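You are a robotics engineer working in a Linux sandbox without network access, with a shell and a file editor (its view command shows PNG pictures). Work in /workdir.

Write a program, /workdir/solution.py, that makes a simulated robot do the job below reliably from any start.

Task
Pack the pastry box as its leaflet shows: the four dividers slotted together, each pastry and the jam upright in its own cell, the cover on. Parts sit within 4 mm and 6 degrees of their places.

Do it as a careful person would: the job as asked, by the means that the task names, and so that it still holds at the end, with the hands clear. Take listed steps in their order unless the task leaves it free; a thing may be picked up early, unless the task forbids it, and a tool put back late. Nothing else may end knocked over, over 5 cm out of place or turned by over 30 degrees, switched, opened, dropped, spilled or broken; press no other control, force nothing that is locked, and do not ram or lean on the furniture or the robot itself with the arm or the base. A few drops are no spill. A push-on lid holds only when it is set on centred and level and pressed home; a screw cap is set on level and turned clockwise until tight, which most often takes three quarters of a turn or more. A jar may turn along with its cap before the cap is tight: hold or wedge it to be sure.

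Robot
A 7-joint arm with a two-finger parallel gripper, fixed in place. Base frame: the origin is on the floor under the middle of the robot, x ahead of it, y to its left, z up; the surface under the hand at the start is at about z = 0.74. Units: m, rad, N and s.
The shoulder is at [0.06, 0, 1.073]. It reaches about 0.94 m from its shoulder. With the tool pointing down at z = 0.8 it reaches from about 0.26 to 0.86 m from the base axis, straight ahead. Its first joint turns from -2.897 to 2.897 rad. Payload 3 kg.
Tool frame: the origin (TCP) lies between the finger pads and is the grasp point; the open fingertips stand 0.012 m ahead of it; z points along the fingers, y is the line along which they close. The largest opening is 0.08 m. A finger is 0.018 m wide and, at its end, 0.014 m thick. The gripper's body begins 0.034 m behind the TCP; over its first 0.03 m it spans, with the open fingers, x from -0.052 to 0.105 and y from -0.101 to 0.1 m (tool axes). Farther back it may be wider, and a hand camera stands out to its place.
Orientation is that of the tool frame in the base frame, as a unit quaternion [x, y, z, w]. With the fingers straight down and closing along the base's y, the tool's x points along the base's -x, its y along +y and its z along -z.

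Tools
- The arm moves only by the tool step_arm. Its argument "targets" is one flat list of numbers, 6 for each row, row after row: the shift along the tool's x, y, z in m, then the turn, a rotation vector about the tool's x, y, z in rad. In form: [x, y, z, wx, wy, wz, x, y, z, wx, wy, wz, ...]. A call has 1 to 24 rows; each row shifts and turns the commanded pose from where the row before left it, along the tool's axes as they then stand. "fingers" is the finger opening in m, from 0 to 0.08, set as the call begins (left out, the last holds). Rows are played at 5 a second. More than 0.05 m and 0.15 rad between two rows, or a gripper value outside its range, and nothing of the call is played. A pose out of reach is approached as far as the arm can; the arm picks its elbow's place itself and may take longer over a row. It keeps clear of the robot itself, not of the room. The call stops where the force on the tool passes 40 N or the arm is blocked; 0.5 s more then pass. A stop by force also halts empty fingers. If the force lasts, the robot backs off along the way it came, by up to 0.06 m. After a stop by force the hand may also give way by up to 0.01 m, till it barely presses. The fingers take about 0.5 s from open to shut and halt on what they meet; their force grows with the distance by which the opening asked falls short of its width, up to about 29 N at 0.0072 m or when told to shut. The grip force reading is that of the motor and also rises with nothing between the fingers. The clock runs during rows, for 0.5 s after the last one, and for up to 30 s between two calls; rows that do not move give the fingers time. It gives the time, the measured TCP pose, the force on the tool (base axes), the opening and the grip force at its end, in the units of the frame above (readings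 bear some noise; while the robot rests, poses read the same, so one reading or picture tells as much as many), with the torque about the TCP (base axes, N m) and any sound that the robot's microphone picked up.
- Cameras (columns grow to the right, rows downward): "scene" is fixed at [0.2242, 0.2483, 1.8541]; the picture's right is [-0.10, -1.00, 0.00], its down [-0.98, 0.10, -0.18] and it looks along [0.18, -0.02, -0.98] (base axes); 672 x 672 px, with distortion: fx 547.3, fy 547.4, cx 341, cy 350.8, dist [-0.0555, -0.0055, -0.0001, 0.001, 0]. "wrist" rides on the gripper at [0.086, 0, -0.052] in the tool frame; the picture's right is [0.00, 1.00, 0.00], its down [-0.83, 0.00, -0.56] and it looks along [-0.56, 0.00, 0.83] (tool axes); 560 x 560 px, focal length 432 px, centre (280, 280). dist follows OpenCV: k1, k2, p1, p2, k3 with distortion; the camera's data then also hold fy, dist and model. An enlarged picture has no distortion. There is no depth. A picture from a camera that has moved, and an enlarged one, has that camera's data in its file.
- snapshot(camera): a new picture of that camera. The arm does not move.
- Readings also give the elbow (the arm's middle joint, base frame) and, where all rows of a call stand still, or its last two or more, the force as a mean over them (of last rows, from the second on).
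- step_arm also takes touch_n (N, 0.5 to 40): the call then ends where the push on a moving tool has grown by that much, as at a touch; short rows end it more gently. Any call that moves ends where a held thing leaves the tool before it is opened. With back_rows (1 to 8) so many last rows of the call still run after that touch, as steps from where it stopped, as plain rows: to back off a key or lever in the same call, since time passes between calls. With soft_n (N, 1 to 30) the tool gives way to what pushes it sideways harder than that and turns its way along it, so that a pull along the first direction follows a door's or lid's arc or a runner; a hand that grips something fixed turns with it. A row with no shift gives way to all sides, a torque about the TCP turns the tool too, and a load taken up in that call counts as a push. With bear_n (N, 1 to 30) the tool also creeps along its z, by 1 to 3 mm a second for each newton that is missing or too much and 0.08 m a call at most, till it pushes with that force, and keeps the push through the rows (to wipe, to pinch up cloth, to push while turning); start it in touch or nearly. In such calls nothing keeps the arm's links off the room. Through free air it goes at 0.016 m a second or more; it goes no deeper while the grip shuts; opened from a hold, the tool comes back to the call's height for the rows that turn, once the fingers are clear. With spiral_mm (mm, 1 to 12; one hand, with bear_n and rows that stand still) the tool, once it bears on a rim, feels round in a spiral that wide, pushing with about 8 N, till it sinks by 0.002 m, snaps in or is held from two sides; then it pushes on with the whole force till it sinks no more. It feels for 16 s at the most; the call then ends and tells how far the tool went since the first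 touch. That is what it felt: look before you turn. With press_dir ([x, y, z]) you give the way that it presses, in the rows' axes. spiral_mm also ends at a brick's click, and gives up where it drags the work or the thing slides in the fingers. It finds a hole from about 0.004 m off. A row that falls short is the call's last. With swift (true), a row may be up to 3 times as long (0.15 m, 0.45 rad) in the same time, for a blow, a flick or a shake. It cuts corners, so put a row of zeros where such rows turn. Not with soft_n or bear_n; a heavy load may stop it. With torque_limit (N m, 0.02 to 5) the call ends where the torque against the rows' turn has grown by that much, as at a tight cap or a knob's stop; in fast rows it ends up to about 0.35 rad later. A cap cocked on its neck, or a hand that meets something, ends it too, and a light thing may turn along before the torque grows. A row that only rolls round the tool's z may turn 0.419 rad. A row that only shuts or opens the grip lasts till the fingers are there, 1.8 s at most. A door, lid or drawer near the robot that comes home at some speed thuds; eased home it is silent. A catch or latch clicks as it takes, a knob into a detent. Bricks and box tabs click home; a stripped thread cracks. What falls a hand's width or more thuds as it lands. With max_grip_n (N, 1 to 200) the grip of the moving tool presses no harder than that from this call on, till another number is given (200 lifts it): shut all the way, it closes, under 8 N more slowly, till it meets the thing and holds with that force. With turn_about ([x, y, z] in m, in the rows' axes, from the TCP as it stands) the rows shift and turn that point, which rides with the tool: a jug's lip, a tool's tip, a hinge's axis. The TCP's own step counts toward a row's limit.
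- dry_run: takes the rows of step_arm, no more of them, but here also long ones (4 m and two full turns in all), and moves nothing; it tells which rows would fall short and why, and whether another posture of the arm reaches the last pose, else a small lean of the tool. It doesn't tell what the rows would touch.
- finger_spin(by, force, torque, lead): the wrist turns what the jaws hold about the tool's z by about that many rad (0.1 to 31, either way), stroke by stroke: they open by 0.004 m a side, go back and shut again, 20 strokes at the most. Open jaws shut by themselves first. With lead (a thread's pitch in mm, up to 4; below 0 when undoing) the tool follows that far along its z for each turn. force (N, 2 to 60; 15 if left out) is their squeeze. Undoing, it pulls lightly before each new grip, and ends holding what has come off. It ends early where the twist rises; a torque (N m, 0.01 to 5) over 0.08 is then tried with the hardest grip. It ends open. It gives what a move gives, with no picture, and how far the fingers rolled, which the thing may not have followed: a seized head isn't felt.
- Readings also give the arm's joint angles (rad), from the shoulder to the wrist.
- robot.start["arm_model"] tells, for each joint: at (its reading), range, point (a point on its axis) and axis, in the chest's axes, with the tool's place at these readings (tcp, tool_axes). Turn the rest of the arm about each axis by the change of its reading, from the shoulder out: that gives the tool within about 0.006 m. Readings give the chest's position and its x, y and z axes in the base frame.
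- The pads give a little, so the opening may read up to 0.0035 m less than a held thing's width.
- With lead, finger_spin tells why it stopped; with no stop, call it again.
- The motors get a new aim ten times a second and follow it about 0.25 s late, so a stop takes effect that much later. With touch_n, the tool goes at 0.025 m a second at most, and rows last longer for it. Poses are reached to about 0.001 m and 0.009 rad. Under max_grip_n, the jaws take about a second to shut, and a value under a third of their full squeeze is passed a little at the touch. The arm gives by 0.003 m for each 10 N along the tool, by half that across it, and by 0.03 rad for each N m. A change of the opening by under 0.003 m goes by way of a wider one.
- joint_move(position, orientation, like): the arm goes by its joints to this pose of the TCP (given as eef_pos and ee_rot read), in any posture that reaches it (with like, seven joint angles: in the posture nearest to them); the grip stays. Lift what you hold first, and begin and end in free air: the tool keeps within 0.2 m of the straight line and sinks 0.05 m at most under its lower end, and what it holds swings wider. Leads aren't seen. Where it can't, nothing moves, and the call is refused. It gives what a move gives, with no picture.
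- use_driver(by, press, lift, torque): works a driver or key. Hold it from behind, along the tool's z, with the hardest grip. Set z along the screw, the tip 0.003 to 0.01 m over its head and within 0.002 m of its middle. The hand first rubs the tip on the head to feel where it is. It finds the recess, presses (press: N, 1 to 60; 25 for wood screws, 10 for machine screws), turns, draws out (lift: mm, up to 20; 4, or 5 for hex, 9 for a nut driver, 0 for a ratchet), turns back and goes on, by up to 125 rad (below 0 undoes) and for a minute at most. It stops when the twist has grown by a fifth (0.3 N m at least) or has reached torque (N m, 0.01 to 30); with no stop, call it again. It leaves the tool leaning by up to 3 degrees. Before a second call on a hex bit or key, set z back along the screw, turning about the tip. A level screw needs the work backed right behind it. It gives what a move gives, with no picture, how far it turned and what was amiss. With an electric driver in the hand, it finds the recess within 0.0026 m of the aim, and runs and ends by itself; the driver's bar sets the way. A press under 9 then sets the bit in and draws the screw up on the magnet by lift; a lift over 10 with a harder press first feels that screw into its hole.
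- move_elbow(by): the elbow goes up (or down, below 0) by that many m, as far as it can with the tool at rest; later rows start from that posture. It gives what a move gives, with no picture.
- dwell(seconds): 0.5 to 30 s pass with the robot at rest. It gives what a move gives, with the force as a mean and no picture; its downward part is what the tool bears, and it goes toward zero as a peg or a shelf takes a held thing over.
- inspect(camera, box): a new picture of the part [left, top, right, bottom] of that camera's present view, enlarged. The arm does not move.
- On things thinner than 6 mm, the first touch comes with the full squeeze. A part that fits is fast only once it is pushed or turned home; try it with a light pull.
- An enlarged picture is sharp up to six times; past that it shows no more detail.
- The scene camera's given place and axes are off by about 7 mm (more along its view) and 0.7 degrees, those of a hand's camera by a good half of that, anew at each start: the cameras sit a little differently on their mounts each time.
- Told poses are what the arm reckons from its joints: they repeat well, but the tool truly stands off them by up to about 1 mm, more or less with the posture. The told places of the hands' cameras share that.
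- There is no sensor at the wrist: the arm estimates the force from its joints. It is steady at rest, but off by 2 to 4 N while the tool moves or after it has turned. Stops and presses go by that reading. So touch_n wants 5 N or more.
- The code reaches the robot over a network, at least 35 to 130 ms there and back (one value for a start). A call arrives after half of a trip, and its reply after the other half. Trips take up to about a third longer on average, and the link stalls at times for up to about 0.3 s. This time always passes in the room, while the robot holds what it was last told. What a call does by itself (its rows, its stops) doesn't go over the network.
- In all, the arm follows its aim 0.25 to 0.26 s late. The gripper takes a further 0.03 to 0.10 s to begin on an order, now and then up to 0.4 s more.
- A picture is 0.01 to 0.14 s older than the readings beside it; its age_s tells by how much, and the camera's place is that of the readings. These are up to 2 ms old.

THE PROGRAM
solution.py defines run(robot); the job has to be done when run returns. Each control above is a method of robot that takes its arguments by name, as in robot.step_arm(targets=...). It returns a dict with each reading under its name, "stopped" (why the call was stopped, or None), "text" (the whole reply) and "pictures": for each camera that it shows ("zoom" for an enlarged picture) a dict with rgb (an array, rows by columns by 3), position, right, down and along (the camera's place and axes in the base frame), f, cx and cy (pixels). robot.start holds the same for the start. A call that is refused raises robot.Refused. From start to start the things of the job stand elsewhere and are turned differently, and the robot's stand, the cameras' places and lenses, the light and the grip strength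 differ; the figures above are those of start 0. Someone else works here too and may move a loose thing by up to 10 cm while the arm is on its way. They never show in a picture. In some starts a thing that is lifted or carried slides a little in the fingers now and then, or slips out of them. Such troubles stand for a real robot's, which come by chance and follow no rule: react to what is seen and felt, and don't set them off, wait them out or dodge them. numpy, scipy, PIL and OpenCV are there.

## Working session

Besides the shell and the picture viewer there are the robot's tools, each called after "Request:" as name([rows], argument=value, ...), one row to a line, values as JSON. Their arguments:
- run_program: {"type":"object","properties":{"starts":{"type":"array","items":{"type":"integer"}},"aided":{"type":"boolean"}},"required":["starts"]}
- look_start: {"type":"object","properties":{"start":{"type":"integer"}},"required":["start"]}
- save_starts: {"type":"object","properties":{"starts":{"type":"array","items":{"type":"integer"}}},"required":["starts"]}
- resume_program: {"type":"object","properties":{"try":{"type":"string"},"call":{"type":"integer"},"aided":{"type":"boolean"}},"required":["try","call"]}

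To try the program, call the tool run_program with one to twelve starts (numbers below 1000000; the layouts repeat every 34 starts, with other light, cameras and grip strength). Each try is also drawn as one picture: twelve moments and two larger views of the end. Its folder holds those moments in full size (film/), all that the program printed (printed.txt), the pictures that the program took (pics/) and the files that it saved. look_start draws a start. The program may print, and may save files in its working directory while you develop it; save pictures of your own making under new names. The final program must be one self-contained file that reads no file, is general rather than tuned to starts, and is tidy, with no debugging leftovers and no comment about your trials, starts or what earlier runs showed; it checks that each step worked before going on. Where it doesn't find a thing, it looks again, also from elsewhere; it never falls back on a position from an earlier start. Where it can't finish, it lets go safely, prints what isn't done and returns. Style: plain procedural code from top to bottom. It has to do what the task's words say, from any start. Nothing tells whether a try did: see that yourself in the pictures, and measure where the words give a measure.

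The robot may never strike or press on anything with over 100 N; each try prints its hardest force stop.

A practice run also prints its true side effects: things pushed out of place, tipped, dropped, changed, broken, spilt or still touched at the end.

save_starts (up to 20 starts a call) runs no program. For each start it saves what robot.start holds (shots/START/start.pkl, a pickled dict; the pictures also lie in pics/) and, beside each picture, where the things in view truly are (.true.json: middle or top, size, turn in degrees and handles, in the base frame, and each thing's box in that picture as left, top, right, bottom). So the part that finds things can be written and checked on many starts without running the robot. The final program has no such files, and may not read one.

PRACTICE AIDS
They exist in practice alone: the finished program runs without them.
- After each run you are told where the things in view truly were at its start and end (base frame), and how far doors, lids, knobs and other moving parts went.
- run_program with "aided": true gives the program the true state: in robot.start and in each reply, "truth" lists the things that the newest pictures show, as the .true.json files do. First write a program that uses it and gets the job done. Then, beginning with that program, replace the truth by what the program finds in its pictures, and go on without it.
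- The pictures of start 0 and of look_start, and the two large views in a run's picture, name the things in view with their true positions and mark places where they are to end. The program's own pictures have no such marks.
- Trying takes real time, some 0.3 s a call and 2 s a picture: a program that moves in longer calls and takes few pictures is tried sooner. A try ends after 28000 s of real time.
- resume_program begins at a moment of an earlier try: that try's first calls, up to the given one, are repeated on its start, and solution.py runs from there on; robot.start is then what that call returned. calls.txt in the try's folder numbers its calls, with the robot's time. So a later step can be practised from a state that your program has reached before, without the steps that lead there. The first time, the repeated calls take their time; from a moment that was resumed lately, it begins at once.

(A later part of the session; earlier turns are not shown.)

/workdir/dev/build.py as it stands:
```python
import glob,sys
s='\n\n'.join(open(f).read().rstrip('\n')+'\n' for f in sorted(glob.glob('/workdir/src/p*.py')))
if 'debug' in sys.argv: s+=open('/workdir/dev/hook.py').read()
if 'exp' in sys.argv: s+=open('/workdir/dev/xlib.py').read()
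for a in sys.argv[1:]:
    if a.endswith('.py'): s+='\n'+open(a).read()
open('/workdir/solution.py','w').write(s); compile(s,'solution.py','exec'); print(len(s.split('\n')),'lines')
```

```bash
cd /workdir; N=26 W=135 python dev/sum.py 036 | grep -v "WAYOUT\|found box\|found cover\|Traceback\|raise \|RuntimeErr\|TRUTH\|side_step"
```

```text
== 036_start10201 fills 4 18 END real 441s The box is packed.
   136 TRUE pastry box now [0.436, 0.376, 0.752] -10.0 0 nearest old 3 mm
== 036_start5000 fills 14 37 END real 877s Stopped: the long divider did not get into its place Not in 
   61 TRUE long divider now [0.291, 0.645, 0.758] -45.0 0 nearest old 7 mm
   62 lose long @[292 644 765] m0.70 s0.83 err[1 -1 7] 0deg
   62 SABOTAGE drop long divider up 14
   80 SABOTAGE result []
   119 lose long @[431 671 763] m0.73 s0.91 err[3 2 16] 1deg tilt52
   119 SABOTAGE drop long divider up 13
   135 found long @[428 668 747] m0.72 s1.00 err[-0 -1 -0] -0deg tilt52 TUMBLED52
   135 SABOTAGE result [('long ', 52)]
== 036_start5004 fills 14 06 END real 789s Stopped: the long divider did not get into its place Not in 
   67 TRUE long divider now [0.286, 0.71, 0.749] -45.0 90 nearest old 10 mm
   68 lose long @[277 702 768] m0.74 s0.84 err[-9 -8 19] 0deg tilt90
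   68 SABOTAGE drop long divider up 15
   84 found long @[285 710 750] m0.64 s1.00 err[-1 -0 1] 0deg tilt90 TUMBLED90
   84 SABOTAGE result [('long ', 90)]
   110 grasp short@[300 725 753] m0.77 s0.86 err[-1 -0 1] -0deg u0 tip2 across90 lean0 spin1.1 r0.76 cost2.0 gap14 PARK[0.214 0.444] t0
   119 TRUE short divider now [0.295, 0.719, 0.752] -45.0 108 nearest old 8 mm
   120 lose short@[301 726 789] m0.67 s0.90 err[6 7 37] 0deg tilt108
   120 SABOTAGE drop short divider up 36
   165 found short@[294 719 750] m0.57 s0.87 err[-1 -0 -2] 0deg tilt108 TUMBLED90
   165 SABOTAGE result [('short', 108), ('long ', 90)]
== 036_start5007 fills 8 20 END real 760s The box is packed.
   50 TRUE long divider now [0.313, 0.595, 0.758] -45.0 0 nearest old 7 mm
   51 lose long @[312 596 798] m0.72 s0.89 err[-1 1 40] 0deg
   51 SABOTAGE drop long divider up 47
   67 SABOTAGE result []
   105 lose long @[294 576 785] m0.67 s0.88 err[1 0 33] -0deg
   105 SABOTAGE drop long divider up 33
   121 SABOTAGE result []
   158 TRUE short divider now [0.36, 0.643, 0.758] -45.0 180 nearest old 7 mm
   159 lose short@[361 643 765] m0.84 s0.85 err[1 -0 7] 0deg
   159 SABOTAGE drop short divider up 13
   177 SABOTAGE result []
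   212 TRUE short divider now [0.333, 0.616, 0.758] -45.0 180 nearest old 7 mm
   213 lose short@[334 615 791] m0.78 s0.85 err[1 -1 33] 0deg
   213 SABOTAGE drop short divider up 39
   232 SABOTAGE result []
== 036_start5013 fills 7 32 END real 781s The box is packed.
   61 TRUE long divider now [0.327, 0.609, 0.758] -45.0 0 nearest old 7 mm
   62 lose long @[327 609 793] m0.68 s0.70 err[0 0 35] 0deg
   62 SABOTAGE drop long divider up 42
   80 SABOTAGE result []
   115 TRUE long divider now [0.348, 0.631, 0.758] -45.0 0 nearest old 7 mm
   116 lose long @[348 630 771] m0.72 s0.72 err[0 -1 13] -0deg
   116 SABOTAGE drop long divider up 20
   134 SABOTAGE result []
   172 TRUE short divider now [0.4, 0.681, 0.749] -45.0 90 nearest old 10 mm
   173 lose short@[391 674 770] m0.83 s0.90 err[-9 -7 21] 0deg tilt90
   173 SABOTAGE drop short divider up 17
   191 found short@[400 681 749] m0.68 s1.00 err[-0 -0 0] 0deg tilt90 TUMBLED90
   191 SABOTAGE result [('short', 90)]
   220 grasp short@[400 681 749] m0.93 s0.90 err[-0 -0 0] 0deg tilt90 u-0 tip-5 across90 lean0 spin1.3 r0.76 cost0.0 gap31 TUMBLED90 PARK[0.40
   236 TRUE short divider now [0.408, 0.69, 0.747] 135.0 124 nearest old 5 mm
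   244 TRUE short divider now [0.405, 0.688, 0.762] 135.0 179 nearest old 11 mm
   251 = stand_up True gap 2.4 short@[406 688 804] m0.93 s0.92 err[-0 0 -1] -0deg (29s)
== 036_start5015 fills 14 46 END real 636s Stopped: the long divider did not get into its place Not in 
   50 TRUE long divider now [0.393, 0.676, 0.749] -45.0 90 nearest old 10 mm
   51 lose long @[402 684 776] m0.68 s0.91 err[9 8 27] 0deg tilt90
   51 SABOTAGE drop long divider up 24
   69 found long @[393 676 750] m0.71 s1.00 err[0 0 1] 0deg tilt90 TUMBLED90
   69 SABOTAGE result [('long ', 90)]
   99 grasp short@[442 725 753] m0.83 s0.98 err[-0 0 1] 0deg u0 tip-1 across90 lean14 spin-1.9 r0.82 cost2.3 gap14 PARK[0.518 0.322] t0
   110 TRUE short divider now [0.445, 0.727, 0.758] -45.0 180 nearest old 7 mm
   111 lose short@[444 727 781] m0.78 s0.98 err[-1 0 23] -0deg
   111 SABOTAGE drop short divider up 28
   122 SABOTAGE result [('long ', 90)]
   126 grasp short@[444 727 758] m0.85 s0.93 err[-1 0 0] 0deg u0 tip-5 across90 lean14 spin1.3 r0.82 cost2.0 gap14 PARK[0.518 0.322] t0
   149 grasp short@[463 746 753] m0.77 s0.72 err[-0 0 1] 0deg u-22 tip-1 across90 lean18 spin-1.8 r0.84 cost3.9 gap14 PARK[0.431 0.533] t0
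   159 TRUE short divider now [0.458, 0.742, 0.749] -45.0 90 nearest old 7 mm
   160 lose short@[465 750 795] m0.79 s0.76 err[7 8 46] 0deg tilt90
   160 SABOTAGE drop short divider up 42
   172 found short@[458 742 751] m0.79 s1.00 err[0 0 2] 0deg tilt90 TUMBLED90
   172 SABOTAGE result [('long ', 90), ('short', 90)]
== 036_start5020 fills 14 65 END real 486s Stopped: the long divider did not get into its place Not in 
   52 TRUE long divider now [0.285, 0.683, 0.741] -45.0 90 nearest old 14 mm
   53 lose long @[295 692 782] m0.74 s0.86 err[10 9 41] -0deg tilt90
   53 SABOTAGE drop long divider up 33
   71 found long @[285 683 741] m0.69 s1.00 err[0 0 0] 0deg tilt90 TUMBLED90
   71 SABOTAGE result [('long ', 90)]
== 036_start5030 fills 18 86 END real 862s Stopped: the short divider did not get into its place Not in
   69 TRUE long divider now [0.418, 0.558, 0.758] -45.0 0 nearest old 8 mm
   70 lose long @[419 559 774] m0.73 s0.87 err[1 1 16] -0deg
   70 SABOTAGE drop long divider up 23
   86 SABOTAGE result []
   123 TRUE long divider now [0.396, 0.537, 0.758] -45.0 0 nearest old 8 mm
   124 lose long @[397 538 791] m0.69 s0.87 err[1 1 33] -0deg
   124 SABOTAGE drop long divider up 41
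   142 SABOTAGE result []
   180 TRUE short divider now [0.461, 0.602, 0.758] -45.0 180 nearest old 7 mm
   181 lose short@[461 602 787] m0.73 s0.90 err[-0 0 29] -0deg
   181 SABOTAGE drop short divider up 36
   198 SABOTAGE result []
   242 TRUE short divider now [0.435, 0.577, 0.749] -45.0 90 nearest old 10 mm
   243 lose short@[443 585 782] m0.76 s0.90 err[8 8 33] -0deg tilt90
   243 SABOTAGE drop short divider up 31
   259 found short@[435 577 748] m0.61 s1.00 err[-0 -0 -1] -0deg tilt90 TUMBLED90
   259 SABOTAGE result [('short', 90)]
```

```bash
cd /workdir && python dev/build.py && wc -l solution.py && grep -c '.\{121,\}' solution.py; python dev/unused.py; diff solution.py solution_clean1.py; ls runs | tail -20
```

```text
2230 lines
2229 solution.py
0
unused func run
unused field tag 351
850c850
<     """Until the camera is calibrated the views disagree, even in height, and the best of them judges the match."""
---
>     """Until the camera is calibrated the views disagree, and the best of them judges the match."""
853c853
<         twins = [fit(job, new_thing(thing.kind, thing.pose), [view], 10 * MM, FREE[[0, 1, 2, 5]]) for view in views]
---
>         twins = [fit(job, new_thing(thing.kind, thing.pose), [view], 10 * MM) for view in views]
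964,966c964,966
<     """Dividers of this kind, upright, flat or leaning, that may lie on top of other things; the best first."""
<     guesses, rests = [], [*MODELS[kind].rests, pose(10 * MM * Z, turn(0.6 * X))]
<     for rest, (rise, pitch) in itertools.product(rests, ((4, 0), (15, 0.15), (22, 0))):
---
>     """Dividers of this kind, upright or flat, that may lie on top of other things; the best first."""
>     guesses = []
>     for rest, (rise, pitch) in itertools.product(MODELS[kind].rests, ((4, 0), (15, 0.15), (22, 0))):
972,977c972,975
<         for guess in guesses[:4]:
<             along, rolls = guess.pose[:3, 0], (-0.15, 0, 0.15) if 0.2 < abs(guess.pose[2, 1]) < 0.95 else (0,)
<             for roll, pitch, slide in itertools.product(rolls, (-0.12, 0, 0.12), (-0.025, 0, 0.025)):
<                 twist = np.r_[slide * along, roll * along + pitch * np.cross(Z, along)]
<                 start = moved(guess.pose, twist, guess.pose[:3, 3])
<                 guesses.append(fit_fallen(job, new_thing(kind, start), chart.views, (12, 4)))
---
>         for guess, pitch, slide in itertools.product(guesses[:4], (-0.12, 0, 0.12), (-0.025, 0, 0.025)):
>             along = guess.pose[:3, 0]
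>             start = moved(guess.pose, np.r_[slide * along, pitch * np.cross(Z, along)], guess.pose[:3, 3])
>             guesses.append(fit_fallen(job, new_thing(kind, start), chart.views, (12, 4)))
2158c2156
<         for thing in list(job.things):
---
>         for thing in job.things:
2160,2161d2157
<             if thing.kind == place.kind and thing in job.things and thing not in contents(job):
<                 refresh(job, overlook(job, thing.pose[:3, 3], 0.25, 2), thing.pose)
035_start10201
035_start10202
035_start10204
035_start10205
035_start10208
035_start10209
035_start10210
035_start10212
035_start10214
035_start10215
035_start10216
035_start10218
036_start10201
036_start5000
036_start5004
036_start5007
036_start5013
036_start5015
036_start5020
036_start5030
```

```bash
cd /workdir && cat src/p6_plans.py
```

```text
# ---------------------------------------------------------------- choosing grips

# For each kind: directions across which it can be held (degrees), its width there, the height
# that the fingertips come down to, and how much worse that hold is than the best. From ROUGH on,
# the thing may shift as the fingers close, so that such a hold serves only to set it aside.
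ALL_ROUND = range(0, 180, 15)
ROUGH = 2
HOLDS = {"long divider": [([90], 3, -5, 0), ([90], 3, -1, 0.6), ([90], 3, 2.5, 1.8)],
         "short divider": [([90], 3, -5, 0), ([90], 3, -1, 0.6), ([90], 3, 2.5, 1.8)],
         "cover": [([90], 5, 55, 0), ([90], 5, 62, 0.5)],
         "croissant": [([90], 37, 14, 0), ([90], 37, 16, 0.6), ([90], 37, 9, 0),
                       ([70, 110], 39, 14.5, 2), ([60, 120], 41, 14, 2.2),
                       ([60, 120, 45, 135], 44, 7, 2.4), ([30, 150], 50, 5, 3), ([15, 165, 0], 55, 4.5, 3.4)],
         "chocolate roll": [([90], 38, 11, 0), ([90], 38, 6, 0), ([0], 47, 13, 0.8), ([0], 47, 17, 1.5),
                            ([70, 110], 46, 10, 2), ([25, 45, 135, 155], 51, 15, 2.2)],
         "swirl": [(ALL_ROUND, 41, 18, 0), (ALL_ROUND, 41, 22, 0.8), (ALL_ROUND, 41, 13, 0), (ALL_ROUND, 41, 6, 0.2)],
         "brioche": [(ALL_ROUND, 18, 27.3, 0), (ALL_ROUND, 41, 10, 0.3), (ALL_ROUND, 41, 5, 0.3)],
         "jam": [(ALL_ROUND, 40, 22, 0), (ALL_ROUND, 40, 32, 0.5), (ALL_ROUND, 40, 12, 0.3)]}

# A roll in its cell can be taken only so high up that it slips easily.
CELL_HOLDS = {"chocolate roll": [([0], 47, 22.6, 1.9)]}

# What is hard to lift from its cell is slid between half-shut fingers: directions, widths,
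# and how much farther the hand has to turn than the pastry shall.
CAGES = {"chocolate roll": [(0, 44.5, 1.3), (90, 30, 1)], "croissant": [(90, 30, 2.6)]}

PITCHES = (0, 12, -12, 24, -24, 34, -32, 42, 48)
ROLLS = (0, 7, -7, 14, -14, 21, -21, 27, -27)

# How the tool may lean to let go of a pastry that had fallen over, and how far that then has to drop.
LEANS = np.array([downward(0) @ turn(np.radians(roll) * X) @ turn(np.radians(pitch) * Y)
                  for pitch in range(-40, 71, 10) for roll in (0, 12, -12, 24, -24)])
DROPS = np.array([max(0, -corners(pose(18 * MM * Z, lean), HAND)[:, 2].min()) for lean in LEANS])


@functools.cache
def upright_grips(kind, boxed):
    """The tool's pose in the thing's frame as the fingers close, and once it is held, since a
    divider then lies flat to the pads."""
    grips, slides = [], [0]
    if kind in DIVIDERS:
        slides = [0, 10, -10] + [s * u for u in range(22, int(MODELS[kind].size / MM) - 8, 10) for s in (-1, 1)]
    rolls = ROLLS if MODELS[kind].period and kind != "cover" else [0]
    for directions, width, tips, worse in HOLDS[kind] + boxed * CELL_HOLDS.get(kind, []):
        for across, flip, slide, pitch, roll in itertools.product(directions, (-90, 90), slides, PITCHES, rolls):
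            tools = [pose(np.array([slide, 0, tips + 5]) * MM, downward(np.radians(across + flip))
                          @ turn(np.radians(lean) * X) @ turn(np.radians(pitch) * Y)) @ pose(-7 * MM * Z)
                     for lean in (roll, 0)]
            grips.append(SimpleNamespace(
                pose=tools[0], held=tools[kind in DIVIDERS], width=width * MM,
                true=kind in DIVIDERS or (roll == 0 and worse < ROUGH),
                cost=worse + abs(slide) / 70 + abs(pitch) / (40 if pitch > 0 else 25) + abs(roll) / 12))
    return grips


def flat_grips(thing):
    """Pinches of a flat divider by its edges, with the fingertips just above what it lies on."""
    grips = []
    for slide, flip, roll in itertools.product(range(-42, 43, 14), (0, np.pi), (0, 3, -3)):
        tools = [inverse(thing.pose) @ pose(apply(thing.pose, slide * MM * X) + (0.5 + 0.4 * abs(lean)) * MM * Z,
                                            downward(bearing(thing.pose[:3, 0]) + flip) @ turn(np.radians(lean) * X))
                 @ pose(-12 * MM * Z) for lean in (roll, 0)]
        grips.append(SimpleNamespace(pose=tools[0], held=tools[1], width=20 * MM, true=False,
                                     cost=abs(slide) / 70 + abs(roll) / 3))
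    return grips


def lean_costs(held):
    """What it costs to let go with each of the leans; tilted by over 45 degrees, a pastry won't fall upright."""
    tilts = np.degrees(np.arccos(np.clip(LEANS[:, 2] @ held[2, :3], -1, 1)))
    return np.interp(tilts, (0, 25, 45, 60, 105, 130, 180), (0, 0.4, 1.5, 3, 3.4, 5, 6)) + DROPS / (25 * MM)


def pinch(points, aside, depth):
    """Where the pads touch these points, given in the tool's axes, or None if they would slip off."""
    reached = (np.abs(points[:, 0] - aside) < 8 * MM) & (points[:, 2] < depth) & (points[:, 2] > depth - 18 * MM)
    passed = (np.abs(points[:, 0] - aside) < 11 * MM) & (points[:, 2] < depth + 4 * MM)
    if reached.sum() < 20 or np.ptp(points[passed, 1]) > np.ptp(points[reached, 1]) + 1.3 * MM:
        return None
    points = points[reached]
    return [np.average(points, 0, np.exp((side * points[:, 1] - max(side * points[:, 1])) / (0.3 * MM)))
            for side in (-1, 1)]


def pinches(job, thing):
    """Grips across a pastry, however it lies; the best let the hand set it down upright."""
    grips = []
    for heading, roll, pitch in itertools.product(range(0, 360, 15), ROLLS, PITCHES):
        axes = (thing.pose[:3, :3].T @ downward(np.radians(heading))
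                @ turn(np.radians(roll) * X) @ turn(np.radians(pitch) * Y))
        above = thing.pose @ pose(WAIST, axes) @ pose(-15 * MM * Z)
        if strain(above) > 1.3 or room_for_hand(job, above, 0.04, [thing]) < -4 * MM:
            continue
        points, cost = (crust(thing.kind) - WAIST) @ axes, lean_costs(axes).min() + abs(pitch) / 100 + abs(roll) / 25
        for aside, depth in itertools.product((0, 6, -6, 12, -12), (9, 4, 0, -4, -8)):
            if touches := pinch(points, aside * MM, depth * MM):
                line, middle = touches[1] - touches[0], np.mean(touches, axis=0)
                askew, off = np.arccos(unit(line)[1]), np.hypot(*middle[::2])
                if askew < 0.35 and 15 * MM < line[1] < 60 * MM:
                    tool = pose(WAIST, axes) @ pose((aside * MM, middle[1], (depth - 12) * MM))
                    grips.append(SimpleNamespace(
                        pose=tool, held=tool, width=line[1], true=False,
                        cost=cost + 4 * askew + off / (20 * MM) + (9 - depth) ** 2 / 150 + abs(aside) / 25))
    return sorted(grips, key=lambda grip: grip.cost)


def grips_of(job, thing):
    """The usual ways to hold a thing as it lies, best first."""
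    if is_flat(thing):
        return sorted(flat_grips(thing), key=lambda grip: grip.cost)
    if thing.kind in PASTRIES and not is_upright(thing):
        return []
    return sorted(upright_grips(thing.kind, thing in contents(job)), key=lambda grip: grip.cost)


def tightness(room):
    """What it costs to work with so little room."""
    return np.inf if room < 0.7 * MM else max(0, 1 - room / (5 * MM)) ** 2 * 2


def is_spoilt(thing, grip):
    """Whether a grip much like this has failed on the thing where it lies now."""
    differences = (apart(thing.pose @ grip.pose, tool) for tool in thing.spoilt)
    return any(far < 5 * MM and angle < 0.3 for far, angle in differences)


def taking(job, thing, grip, without=()):
    """How to come at the thing for this grip without catching anything else between the fingers, or None."""
    tool, without, best = thing.pose @ grip.pose, (thing, *without), None
    cost = strain(tool)
    if cost > 1 or room_for_hand(job, tool, grip.width - 2 * MM, without) < 0.7 * MM:
        return None
    for play, narrow in ((16 * MM, 0), (11 * MM, 0.3), (7 * MM, 0.8)):
        gap = grip.width + play * (0.7 if thing.kind in DIVIDERS else 1)
        room = room_for_hand(job, tool, gap, without)
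        if room < 0.7 * MM:
            continue
        above, back = (min(room_for_hand(job, shifted(tool, d * way), gap, without)
                           for d in (0.012, 0.025, 0.045, 0.07)) for way in (Z, -tool[:3, 2]))
        total = cost + narrow + tightness(min(room, above))
        if best is None or total < best.cost:
            best = SimpleNamespace(gap=gap, way=-tool[:3, 2] if back > min(room, above) - MM else Z, cost=total)
        if room > 5 * MM:
            break
    return best if best and best.cost < np.inf else None


def like_poses(kind, goal, grip):
    """The poses at the goal that look alike."""
    if kind == "cover" or goal[2, 2] < 0.99:
        turns = [0]
    elif MODELS[kind].period:
        turns = np.arange(0, 6.28, MODELS[kind].period)
    else:
        turns = np.arange(8) * np.pi / 4 - bearing(grip.held[:3, 1])
    return [goal @ pose(axes=turn(angle * Z)) for angle in turns]


def laying(job, thing, grip, goal):
    """Where the tool lets go of the thing so that it ends at the goal, or None."""
    gap, without, best = grip.width + (6 if thing.kind in PASTRIES else 8) * MM, [thing], None
    firm = without + [other for other in job.things if other.kind not in PASTRIES]
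    for end in like_poses(thing.kind, goal, grip):
        tool = end @ grip.held
        cost = strain(tool)
        if cost > 1:
            continue
        cost += 0.3 * apart(tool, job.tool)[1] if job.held else 0
        drop, most = 0, (14 if ground(job, end[:3, 3]) > job.table + 2 * MM else 34) * MM * (thing.kind in PASTRIES)
        least = 1.9 * MM if most else 0.9 * MM
        while drop <= most and (room := room_for_hand(job, shifted(tool, drop * Z), gap, without)) < least:
            drop += 1.1 * least - room
        if drop > most:
            continue
        above = min(room_for_hand(job, shifted(tool, (drop + d) * Z), gap, without) for d in (0.008, 0.025, 0.05))
        beside = room_of(job, shifted(tool, drop * Z), finger_blocks(gap), firm) - MM if most else room
        cost += drop / (10 * MM) + tightness(min(above, beside))
        if cost < (best.cost if best else np.inf):
            best = SimpleNamespace(end=end, tool=shifted(tool, drop * Z), gap=gap, drop=drop, cost=cost)
    return best


def best_plan(job, things, goal, limit=np.inf):
    """The best way to bring one of the things to the goal in a single move, or None."""
    best = None
    for thing in things:
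        for grip in grips_of(job, thing):
            if grip.cost > limit:
                break
            take = grip.true and not is_spoilt(thing, grip) and taking(job, thing, grip)
            lay = take and grip.cost + take.cost < limit and laying(job, thing, grip, goal)
            if lay and grip.cost + take.cost + lay.cost < limit:
                limit = grip.cost + take.cost + lay.cost
                best = SimpleNamespace(thing=thing, grip=grip, take=take, spot=None, cost=limit)
    return best


def takings(job, thing, without=()):
    """The few best ways to take a thing, each unlike the others, whatever comes after."""
    plans = []
    for source in (grips_of, pinches) if thing.kind in PASTRIES else (grips_of,):
        for grip in () if plans else source(job, thing):
            if take := not is_spoilt(thing, grip) and taking(job, thing, grip, without):
                plans.append(SimpleNamespace(thing=thing, grip=grip, take=take, spot=None, cost=grip.cost + take.cost))
            if len(plans) > 40:
                break
    plans.sort(key=lambda plan: plan.cost)
    return [plan for i, plan in enumerate(plans)
            if all(apart(plan.grip.pose, other.grip.pose)[1] > 0.1 for other in plans[:i])][:4]


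def twist_to(thing, goal):
    """The least turn about the vertical after which a thing faces as at its goal."""
    period = MODELS[thing.kind].period
    return wrap(bearing(goal[:3, 0]) - bearing(thing.pose[:3, 0]), period) if period else 0


def nudging(job, thing, goal):
    """A plan to slide a pastry to the middle of its cell, closing on it the way that it is most off, or None."""
    plans, error, twist = [], apply(inverse(thing.pose), goal[:3, 3]), abs(twist_to(thing, goal))
    for (across, width, overturn), flip in itertools.product(CAGES[thing.kind], (-90, 90)):
        tool = pose(35.4 * MM * Z, downward(np.radians(across + flip)))
        grip = SimpleNamespace(pose=tool, width=width * MM, overturn=overturn)
        if take := not is_spoilt(thing, grip) and taking(job, thing, grip):
            cost = take.cost - 2 * abs(error @ tool[:3, 1]) / MM - 30 * twist / overturn
            plans.append(SimpleNamespace(thing=thing, grip=grip, take=take, spot=None, cost=cost))
    return min(plans, key=lambda plan: plan.cost, default=None)


def free_spots(job, thing):
    """Places on the counter, among the known things and well within reach, with the most room first."""
    hull = cv2.convexHull(np.float32([other.pose[:2, 3] for other in job.things]))
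    pad, spots = np.array([(0, 0, 20, 22, 22, 20)]) * MM, []
    for side, radius in itertools.product(job.side + np.arange(-1.2, 1.2, 0.05), np.arange(0.38, 0.75, 0.03)):
        spot = SHOULDER * (1, 1, 0) + radius * level(side)
        if cv2.pointPolygonTest(hull, tuple(spot[:2]), True) > -0.01:
            spot = pose(spot + ground(job, spot) * Z)
            room = room_of(job, spot, pad, [thing])
            if room > 8 * MM and spot[2, 3] < job.table + 1.5 * MM:
                spots.append((0.1 * spread(spot, thing.pose) + 0.3 * max(0, 0.47 - radius)
                              - min(room, MODELS[thing.kind].size + 0.015), spot))
    return [spot for _, spot in sorted(spots, key=lambda spot: spot[0])[:12]]


def releases(thing, grip):
    """How a thing may stand on level ground as this grip lets go of it: upright, or as nearly as can be."""
    found = [(0, 0, MODELS[thing.kind].rests[0])] if thing.kind not in PASTRIES or is_upright(thing) else []
    for cost, drop, lean in zip(lean_costs(grip.held), DROPS, LEANS) if thing.kind in PASTRIES else ():
        axes = lean @ grip.held[:3, :3].T
        found.append((cost + 0.01, drop, pose(np.r_[-(axes @ WAIST)[:2], -(crust(thing.kind) @ axes[2]).min()], axes)))
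    found.sort(key=lambda it: it[0])
    return [SimpleNamespace(cost=cost, drop=drop, rest=rest) for cost, drop, rest in found]


def parking(job, thing, grip, release, spots, goal=None):
    """The best free place where the thing can be laid from this grip, and from where it can go to the goal."""
    start, spoilt, ends, found = thing.pose, thing.spoilt, [], None
    for (rank, spot), angle in itertools.product(enumerate(spots), np.arange(0, 6.28, np.pi / 6)):
        end = spot @ pose(axes=turn((bearing(start[:3, 0]) + angle) * Z)) @ release.rest
        lay = (strain(end @ grip.held) < 0.6 and room_of(job, end, MODELS[thing.kind].blocks, [thing]) > 8 * MM
               and laying(job, thing, grip, end))
        if lay and lay.cost < 2 + release.drop / (10 * MM):
            ends.append((lay.cost + 0.05 * rank + 0.05 * abs(wrap(angle)), end))
    for _, end in sorted(ends, key=lambda it: it[0]):
        thing.pose, thing.spoilt = end, []
        if goal is None or release.cost or best_plan(job, [thing], goal, limit=2.5):
            found = end
            break
    thing.pose, thing.spoilt = start, spoilt
    return found


def leaning_spot(job, thing, grip):
    """Where a flat divider is let go so that it leans on the ends of the rack's rails, top edge up."""
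    rack, up = known(job, "rack"), np.sign(thing.pose[2, 1]) * Z
    for side in (-1, 1) if rack else ():
        end = rack.pose @ pose(np.array([0, side * 64.3, 10.5]) * MM, np.c_[np.cross(up, -side * Y), up, -side * Y])
        tool = pose(end[:3, 3] + 8 * MM * Z, (end @ grip.held)[:3, :3])
        if (room_of(job, shifted(end, -9 * MM * Z), MODELS[thing.kind].blocks, [thing, rack]) > 4 * MM
                and room_for_hand(job, tool, 36 * MM, [thing]) > 0 and laying(job, thing, grip, end)):
            return end
    return None


def setting_aside(job, thing, goal):
    """A plan that sets the thing down elsewhere, as upright as can be, or None."""
    spots, options = free_spots(job, thing), []
    for plan in takings(job, thing):
        ways = releases(thing, plan.grip)[:1 if is_upright(thing) else 20]
        options += [(plan.cost + release.cost - ways[0].cost, plan, release) for release in ways]
    for _, plan, release in sorted(options, key=lambda option: option[0]):
        plan.spot = (leaning_spot(job, thing, plan.grip) if is_flat(thing)
                     else parking(job, thing, plan.grip, release, spots, goal))
        if plan.spot is not None:
            return plan
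    return None


def side_step(job, things, goal, movable):
    """A plan that sets one of the things down where it can be gripped better, or clears a neighbour away."""
    for thing in things:
        if plan := setting_aside(job, thing, goal):
            return plan
    for thing in things:
        for other in sorted(movable, key=lambda other: spread(other.pose, thing.pose)):
            if other is not thing and spread(other.pose, thing.pose) < 0.12 and takings(job, thing, [other]):
                if plan := setting_aside(job, other, None):
                    return plan
    return None
```

```bash
cd /workdir && cat src/p9_job.py
```

```text
# ---------------------------------------------------------------- taking and laying

HOVER = 0.07
GENTLE = 6


def holding(job):
    """The grip that the fingers really have on their load."""
    return SimpleNamespace(held=inverse(job.hold), width=job.gap)


def in_pads(kind, hold):
    """Where a thing sits in the tool's frame once the pads have closed on it."""
    if kind in PASTRIES:
        return hold
    face = np.eye(3)[np.argmax(np.abs(hold[1, :3]))]
    normal = hold[:3, :3] @ face
    return pose(axes=swing(normal, np.sign(normal[1]) * Y)) @ hold @ pose(-(normal @ hold[:3, 3]) * face)


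def raised(job, tool):
    """The pose straight above this one in which the hand carries its load."""
    parts = corners(tool @ job.hold, MODELS[job.held.kind].blocks), corners(tool, HAND)
    return shifted(tool, (job.table + CARRY - np.vstack(parts)[:, 2].min()) * Z)


def way_out(job):
    """The least shift from which a pastry rises clear of what overhangs it."""
    load, blocks = job.held, MODELS[job.held.kind].blocks

    def worth(shift):
        rising = min(room_of(job, shifted(load.pose, shift + rise * MM * Z), blocks, [load])
                     for rise in (4, 11, 18, 25))
        beside = room_for_hand(job, shifted(job.tool, shift + 2 * MM * Z), job.gap, [load]) + 3 * MM
        return min(rising, beside, 4 * MM) - 0.2 * np.linalg.norm(shift)

    shifts = [far * MM * level(angle) for far in (0, 4, 8, 12, 16) for angle in np.arange(8) * np.pi / 4]
    return max(shifts, key=worth) if load.kind in PASTRIES and not over_box(job, load.pose) else 0 * Z


def feel_down(job, tool):
    """Goes to a pose until something is touched; a stop that was for no touch does not come twice."""
    for _ in range(2):
        move(job, [tool], touch_n=GENTLE)
        if apart(job.tool, tool)[0] < 3 * MM:
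            return True
    return False


def approach(job, plan, views):
    """Comes to hover over the planned grip, looking at the thing until its place is sure."""
    thing, grip, take = plan.thing, plan.grip, plan.take
    for _ in range(3):
        aim = thing.pose
        if not travel(job, shifted(aim @ grip.pose, HOVER * take.way)):
            return None
        views = views + [look(job)]
        there = refit(job, thing, views[-1:], 6 * MM)
        if there is False or (there is None and not refit(job, thing, views, 6 * MM)):
            lose(job, thing)
            return None
        refit(job, thing, views, 2 * MM)
        for other in job.things:
            if other.kind in ("pan", "cover") and other is not thing and spread(other.pose, aim) < 0.25:
                refit(job, other, views, 2 * MM)
        take = taking(job, thing, grip)
        far, angle = apart(aim, thing.pose)
        if take is None or (far < 3 * MM and angle < 0.1):
            break
    return take


def take_hold(job, thing, width, true):
    """Shuts the fingers on the thing; tells whether they hold it."""
    set_fingers(job, 0, GENTLE if thing.kind in PASTRIES else 2 * GENTLE if is_flat(thing) else 200)
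    less, more = (2, 1) if thing.kind not in PASTRIES else (5, 5) if true else (12, 8)
    if not width - less * MM < job.gap < width + more * MM:
        return False
    if thing.kind in PASTRIES:
        job.gripped, line = look(job), measured(job)[:3, 1]
        thing.pose = centred = shifted(thing.pose, line * (line @ (measured(job) - thing.pose)[:3, 3]))
        there = refit(job, thing, [job.gripped], 0 if true else 12 * MM)
        far, angle = apart(centred, thing.pose)
        if true:
            thing.pose = pose(centred[:3, 3], between(centred, thing.pose, 0.5)[:3, :3])
            if there is False or far > 4.5 * MM or angle > 0.1:
                return False
    thing.studied = False
    job.held, job.hold = thing, in_pads(thing.kind, inverse(measured(job)) @ thing.pose)
    return True


def lift(job):
    loose = shifted(job.tool, 2 * MM * Z)
    aside = shifted(loose, way_out(job))
    move(job, [loose, aside, raised(job, aside)], 1)


def surround(job, plan, views):
    """Brings the open fingers round the thing as planned; gives the way they came, or None if that failed."""
    take = approach(job, plan, views)
    if take is None:
        return None
    tool = plan.thing.pose @ plan.grip.pose
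    move(job, [shifted(tool, HOVER * take.way)], 0, fingers=float(take.gap))
    set_fingers(job, take.gap)
    if feel_down(job, tool):
        return take
    plan.thing.spoilt.append(tool)
    move(job, [shifted(job.tool, HOVER * take.way)])
    return None


def grasp(job, plan, views):
    """Grips the thing as planned; tells whether the fingers hold it."""
    thing, grip, take = plan.thing, plan.grip, surround(job, plan, views)
    if take is None:
        return False
    if is_upright(thing) and thing not in contents(job) and thing is not propped_cover(job):
        thing.origin = thing.pose
    tool = thing.pose @ grip.pose
    if is_flat(thing):
        move(job, [shifted(tool, -3.5 * MM * Z)])
    if take_hold(job, thing, grip.width, grip.true):
        return True
    set_fingers(job, take.gap)
    thing.spoilt.append(tool)
    move(job, [shifted(job.tool, HOVER * take.way)])
    return False


def check_hold(job, view):
    """Sees whether a pastry has slid between the pads, and notes where it sits now; tells how far it went.
    A brioche is too smooth to show that."""
    if job.held.kind not in PASTRIES or job.held.kind == "brioche":
        return 0
    slide, job.gripped = slide_between(job, job.gripped, view), view
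    job.hold = slide @ job.hold
    job.held.pose = measured(job) @ job.hold
    return np.linalg.norm(apply(slide, 10 * MM * Z) - 10 * MM * Z) + 0.02 * apart(slide, np.eye(4))[1]


def check_box(job, view):
    """Fits the box anew, or finds it again; tells whether this view was enough."""
    box = known(job, "box")
    if refit(job, box, [view], 5 * MM):
        return True
    if not refit(job, box, overlook(job, box.pose[:3, 3])):
        lose(job, box)
        find_missing(job, "box")
    return False


def hover_over(job, aim):
    """Carries the load to above its goal and lines it up there; gives the way to lay it, or None."""
    thing, lay = job.held, None
    for _ in range(5):
        goal = aim() if job.held else None
        last, lay = lay, goal is not None and laying(job, thing, holding(job), goal)
        if not lay:
            break
        if last and apart(last.tool, lay.tool)[0] < 3 * MM and apart(last.tool, lay.tool)[1] < 0.05:
            return lay
        if not travel(job, raised(job, lay.tool)):
            break
        view = look(job)
        check_hold(job, view)
        if thing.kind != "cover" and over_box(job, lay.end) and not check_box(job, view):
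            lay = None
    return None


def lower(job, lay):
    """Lowers a pastry to where it is let go; tells whether it got there without sliding."""
    boxed = over_box(job, lay.end)
    move(job, [shifted(lay.tool, (job.tool[2, 3] - lay.tool[2, 3]) * Z)], 1)
    feel_down(job, lay.tool)
    if job.held is None or job.tool[2, 3] - lay.tool[2, 3] > (6 if boxed else 15) * MM:
        return False
    return not boxed or check_hold(job, look(job)) < 3.5 * MM


def ease_in(job, lay):
    """Eases a divider or the cover onto its seat, feeling about where it meets an edge; tells whether it got there."""
    height = 27 * MM
    if not feel_down(job, shifted(lay.tool, height * Z)):
        return False
    for along, across in ((0, 0), (1, 0), (-1, 0), (0, 1), (0, -1), (2, 0), (-2, 0)):
        seat = shifted(lay.tool, lay.end[:3, :3] @ (along, across, 0) * 1.2 * MM)
        line_up(job, shifted(seat, height * Z))
        move(job, [shifted(seat, rise * Z) for rise in np.arange(-1.5 * MM, height, 2.5 * MM)[::-1]], touch_n=GENTLE)
        short = job.tool[2, 3] - seat[2, 3]
        if job.held is None or short < 5 * MM:
            move(job, [shifted(job.tool, -short * Z)], 1)
            return job.held is not None
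        height = short + 4 * MM
        move(job, [shifted(job.tool, 4 * MM * Z)], 1)
    return False


def let_go(job, gap):
    """Opens the fingers and rises clear of what they held."""
    thing, job.held = job.held, None
    set_fingers(job, gap)
    move(job, [shifted(job.tool, HOVER * Z)])
    return thing


def check_laid(job, thing):
    """Sees where a thing has come to rest, and loses it if it does not stand as it was laid."""
    def stands(views, reach):
        if thing in contents(job) and thing.kind != "cover":
            refit(job, known(job, "box"), views, 3 * MM)
        return (refit(job, thing, views, reach)
                and (thing.kind not in PASTRIES or thing.match * likeness(job, thing, views) > 0.65))

    there = thing.kind != "cover" and stands([look(job)], (2 if thing.kind in DIVIDERS else 7) * MM)
    if there and thing.kind in PASTRIES:
        return
    set_fingers(job, WIDE)
    views = overlook(job, thing.pose[:3, 3], 0.28)
    if not (there or stands(views, 7 * MM)):
        lose(job, thing)
    if thing.kind in DIVIDERS and known(job, "box"):
        refit(job, known(job, "box"), views, 3 * MM)
        check_dividers(job, views)


def lay_down(job, aim):
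    """Brings the load to its goal and sees where it has come to rest; tells whether it let go there."""
    for _ in range(3):
        lay = hover_over(job, aim)
        if lay is None:
            break
        if (lower if job.held.kind in PASTRIES else ease_in)(job, lay):
            thing = let_go(job, lay.gap)
            thing.pose = pose(np.r_[thing.pose[:2, 3], lay.end[2, 3]],
                              swing(thing.pose[:3, :3] @ lay.end[2, :3], Z) @ thing.pose[:3, :3])
            (check_laid if lay.end[2, 2] > 0.9999 else lose)(job, thing)
            return True
        move(job, [raised(job, job.tool) if job.held else shifted(job.tool, HOVER * Z)])
    return False


def nudge(job, plan, views, goal):
    """Slides a pastry over the floor to the middle of its cell."""
    thing, grip = plan.thing, plan.grip
    if surround(job, plan, views):
        twist = np.clip(grip.overturn * twist_to(thing, goal), -0.5, 0.5)
        set_fingers(job, grip.width, GENTLE)
        end = pose(np.r_[goal[:2, 3], thing.pose[2, 3]], turn(twist * Z) @ thing.pose[:3, :3])
        move(job, [end @ grip.pose], touch_n=2 * GENTLE)
        set_fingers(job, grip.width + 6 * MM)
        move(job, [shifted(job.tool, HOVER * Z)])
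        thing.pose = between(thing.pose, end, 0.8 / grip.overturn)
        check_laid(job, thing)


def stand_up(job, spot):
    """Drops a flat divider against the rack's rails, tips it upright between the fingers and lifts it."""
    thing, lay = job.held, hover_over(job, lambda: spot)
    if lay is None:
        return
    feel_down(job, lay.tool)
    if job.held is None:
        return
    job.held = None
    set_fingers(job, 26 * MM)
    foot = np.r_[spot[:2, 3], job.table] + 0.8 * MM * spot[:3, 2]
    thing.pose = pose(foot + 10 * MM * Z, swing(spot[:3, 2], Z) @ spot[:3, :3])
    low, deep, high = (pose(foot + (12 + tips) * MM * Z, lay.tool[:3, :3]) for tips in (1.5, 5, 14))
    move(job, [shifted(job.tool, 5 * MM * Z), high], fingers=36 * MM)
    feel_down(job, deep)
    move(job, [low])
    set_fingers(job, 0, GENTLE)
    set_fingers(job, 0)
    move(job, [high])
    move(job, [deep], touch_n=GENTLE)
    set_fingers(job, 7 * MM)
    if feel_down(job, deep) and take_hold(job, thing, 3 * MM, True):
        lift(job)
    else:
        let_go(job, 26 * MM)
        lose(job, thing)


def set_down_here(job):
    """Lowers the load until it touches something, and lets go of it."""
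    lowest = corners(job.held.pose, MODELS[job.held.kind].blocks)[:, 2].min()
    move(job, [shifted(job.tool, (job.table - lowest) * Z)], touch_n=GENTLE)
    if job.held:
        lose(job, let_go(job, job.gap + 8 * MM))


def put_away(job):
    """Sets the load down on a free place, or back where it came from."""
    thing = job.held
    if thing.kind not in PASTRIES and thing.origin is not None:
        lay_down(job, lambda: thing.origin)
    for release in releases(thing, holding(job))[:20] if job.held else ():
        if job.held and (spot := parking(job, thing, holding(job), release, free_spots(job, thing))) is not None:
            lay_down(job, lambda: spot)
    if job.held:
        set_down_here(job)


# ---------------------------------------------------------------- the job

def places_in_box():
    """What goes where in the box's frame, in the leaflet's order."""
    places = [("long divider", pose((0, s * CELL[1] / 2, FLOOR + 10 * MM))) for s in (1, -1)]
    places += [("short divider", pose((s * CELL[0] / 2, 0, FLOOR + 10 * MM), turn(np.pi / 2 * Z))) for s in (-1, 1)]
    for row, kinds in enumerate(ROWS):
        places += [(kind, pose(CELL * (column - 1, 1 - row, 0) + FLOOR * Z)) for column, kind in enumerate(kinds)]
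    return [SimpleNamespace(kind=kind, pose=where, tries=0, mends=0)
            for kind, where in places + [("cover", pose(2 * MM * Z))]]


def goal_of(job, place):
    return known(job, "box").pose @ place.pose if known(job, "box") else None


def occupant(job, place):
    """The thing of the right kind that stands in or close to this place, if there is one."""
    return next((thing for thing in contents(job) if thing.kind == place.kind and is_upright(thing)
                 and apart(thing.pose, goal_of(job, place))[0] < 15 * MM), None)


def misfit(job, place):
    """How far a place's occupant is off, as a share of the 4 mm and 6 degrees that are allowed,
    or for a long divider of the play that the slots of the short ones leave."""
    thing = occupant(job, place)
    if thing is None:
        return np.inf
    local, twist = inverse(goal_of(job, place)) @ thing.pose, abs(twist_to(thing, goal_of(job, place)))
    angle = np.hypot(twist, np.arccos(np.clip(local[2, 2], -1, 1)))
    slots = abs(local[1, 3]) + twist * CELL[0] / 2 if thing.kind == "long divider" else 0
    return max(np.linalg.norm(local[:3, 3]) / (4 * MM), angle / np.radians(6), slots / (1.5 * MM))


def slidable(job, place):
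    """A place's occupant, if it is better slid than lifted to where it belongs."""
    thing = occupant(job, place)
    if thing and thing.kind in CAGES and thing.pose[2, 2] > 0.995 and abs(twist_to(thing, goal_of(job, place))) < 0.35:
        return thing
    return None


def next_place(job):
    """The first place that is empty or worth mending; the more mends have failed, the more is let pass."""
    return next((place for place in job.places if misfit(job, place) > (0.75, 1, 1, 1, 99)[min(place.mends, 4)]), None)


def next_move(job, place):
    """A plan toward filling a place. What is in the way in the box, or has fallen into it, comes first."""
    packed, there = [occupant(job, other) for other in job.places], occupant(job, place)
    loose = [thing for thing in job.things if thing.kind in PASTRIES + DIVIDERS and thing not in packed]
    if (cover := propped_cover(job)) and cover.origin is not None and (plan := best_plan(job, [cover], cover.origin)):
        plan.spot = cover.origin
        return plan
    if place.kind == "long divider" and (across := [thing for thing in contents(job) if thing.kind == "short divider"]):
        return side_step(job, across, None, loose)
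    strays = [thing for thing in loose if thing in contents(job)]
    strays.sort(key=lambda thing: spread(thing.pose, goal_of(job, place)))
    own = [there] if there else [thing for thing in job.things if thing.kind == place.kind and thing not in packed]
    if strays:
        own = [thing for thing in own if thing in strays]
        loose += [thing for thing in packed if thing and thing.kind in PASTRIES]
    elif there and there is slidable(job, place):
        return nudging(job, there, goal_of(job, place))
    return (best_plan(job, own, goal_of(job, place))
            or side_step(job, own or strays, goal_of(job, place) if own else None, loose))


def fill(job, place):
    """One move toward filling a place in the box."""
    place.mends += occupant(job, place) is not None
    plan, lost = next_move(job, place), len(job.lost)
    if plan is None:
        for thing in list(job.things):
            thing.spoilt = []
            if thing.kind == place.kind and thing in job.things and thing not in contents(job):
                refresh(job, overlook(job, thing.pose[:3, 3], 0.25, 2), thing.pose)
        return
    set_fingers(job, WIDE)
    views = overlook(job, plan.thing.pose[:3, 3], spin=posture(plan.thing.pose @ plan.grip.pose)[3])
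    refresh(job, views, plan.thing.pose)
    if is_flat(plan.thing):
        read_slots(job, plan.thing, views)
    plan = next_move(job, place) if len(job.lost) == lost else None
    if plan is None:
        return
    thing, spot = plan.thing, plan.spot
    if spot is None and thing is slidable(job, place):
        nudge(job, plan, views, goal_of(job, place))
        return
    if not grasp(job, plan, views):
        return
    lift(job)
    if job.held and is_flat(thing):
        stand_up(job, spot)
        spot = None
    if job.held:
        lay_down(job, lambda: goal_of(job, place) if spot is None else spot)
        if job.held:
            put_away(job)


def look_over_box(job):
    """Makes sure of the box and of all that is in it before it is covered."""
    box = known(job, "box")
    set_fingers(job, WIDE)
    views = overlook(job, box.pose[:3, 3], 0.3, 2)
    if not refit(job, box, views, 5 * MM):
        lose(job, box)
    check_dividers(job, views)
    check_contents(job, views)
    for thing in contents(job):
        if thing.kind in PASTRIES and not thing.studied and thing.match * likeness(job, thing, views) < 0.65:
            lose(job, thing)


def run(robot):
    scene = robot.start["pictures"]["scene"]
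    aim = scene["position"] + np.array(scene["along"]) * (TABLE - scene["position"][2]) / scene["along"][2]
    job = SimpleNamespace(robot=robot, reading=robot.start, gap=robot.start["finger_gap"],
                          held=None, hold=None, gripped=None, things=[], lost=[], riders=[], places=places_in_box(),
                          side=bearing(aim - SHOULDER), surveys=0,
                          mount=MOUNT, doubt=4 * MM, table=TABLE, neutral=np.zeros(3))
    job.tool = measured(job)
    try:
        get_bearings(job)
        for kind in PASTRIES + ("cover",):
            if missing(job, kind):
                find_missing(job, kind)
        while place := next_place(job):
            place.tries += 1
            if place.tries > 12 or sum(other.tries for other in job.places) > 48:
                raise RuntimeError(f"the {place.kind} did not get into its place")
            if job.lost or missing(job, place.kind):
                find_missing(job, place.kind)
            if place.kind == "cover" and known(job, "box") and not occupant(job, place) and not propped_cover(job):
                look_over_box(job)
            if known(job, "box") and next_place(job) is place:
                fill(job, place)
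    except Exception as trouble:
        print("Stopped:", trouble)
        if job.held:
            set_down_here(job)
    undone = [place.kind for place in job.places if misfit(job, place) > 1]
    print("Not in place: " + ", ".join(undone) if undone else "The box is packed.")
```

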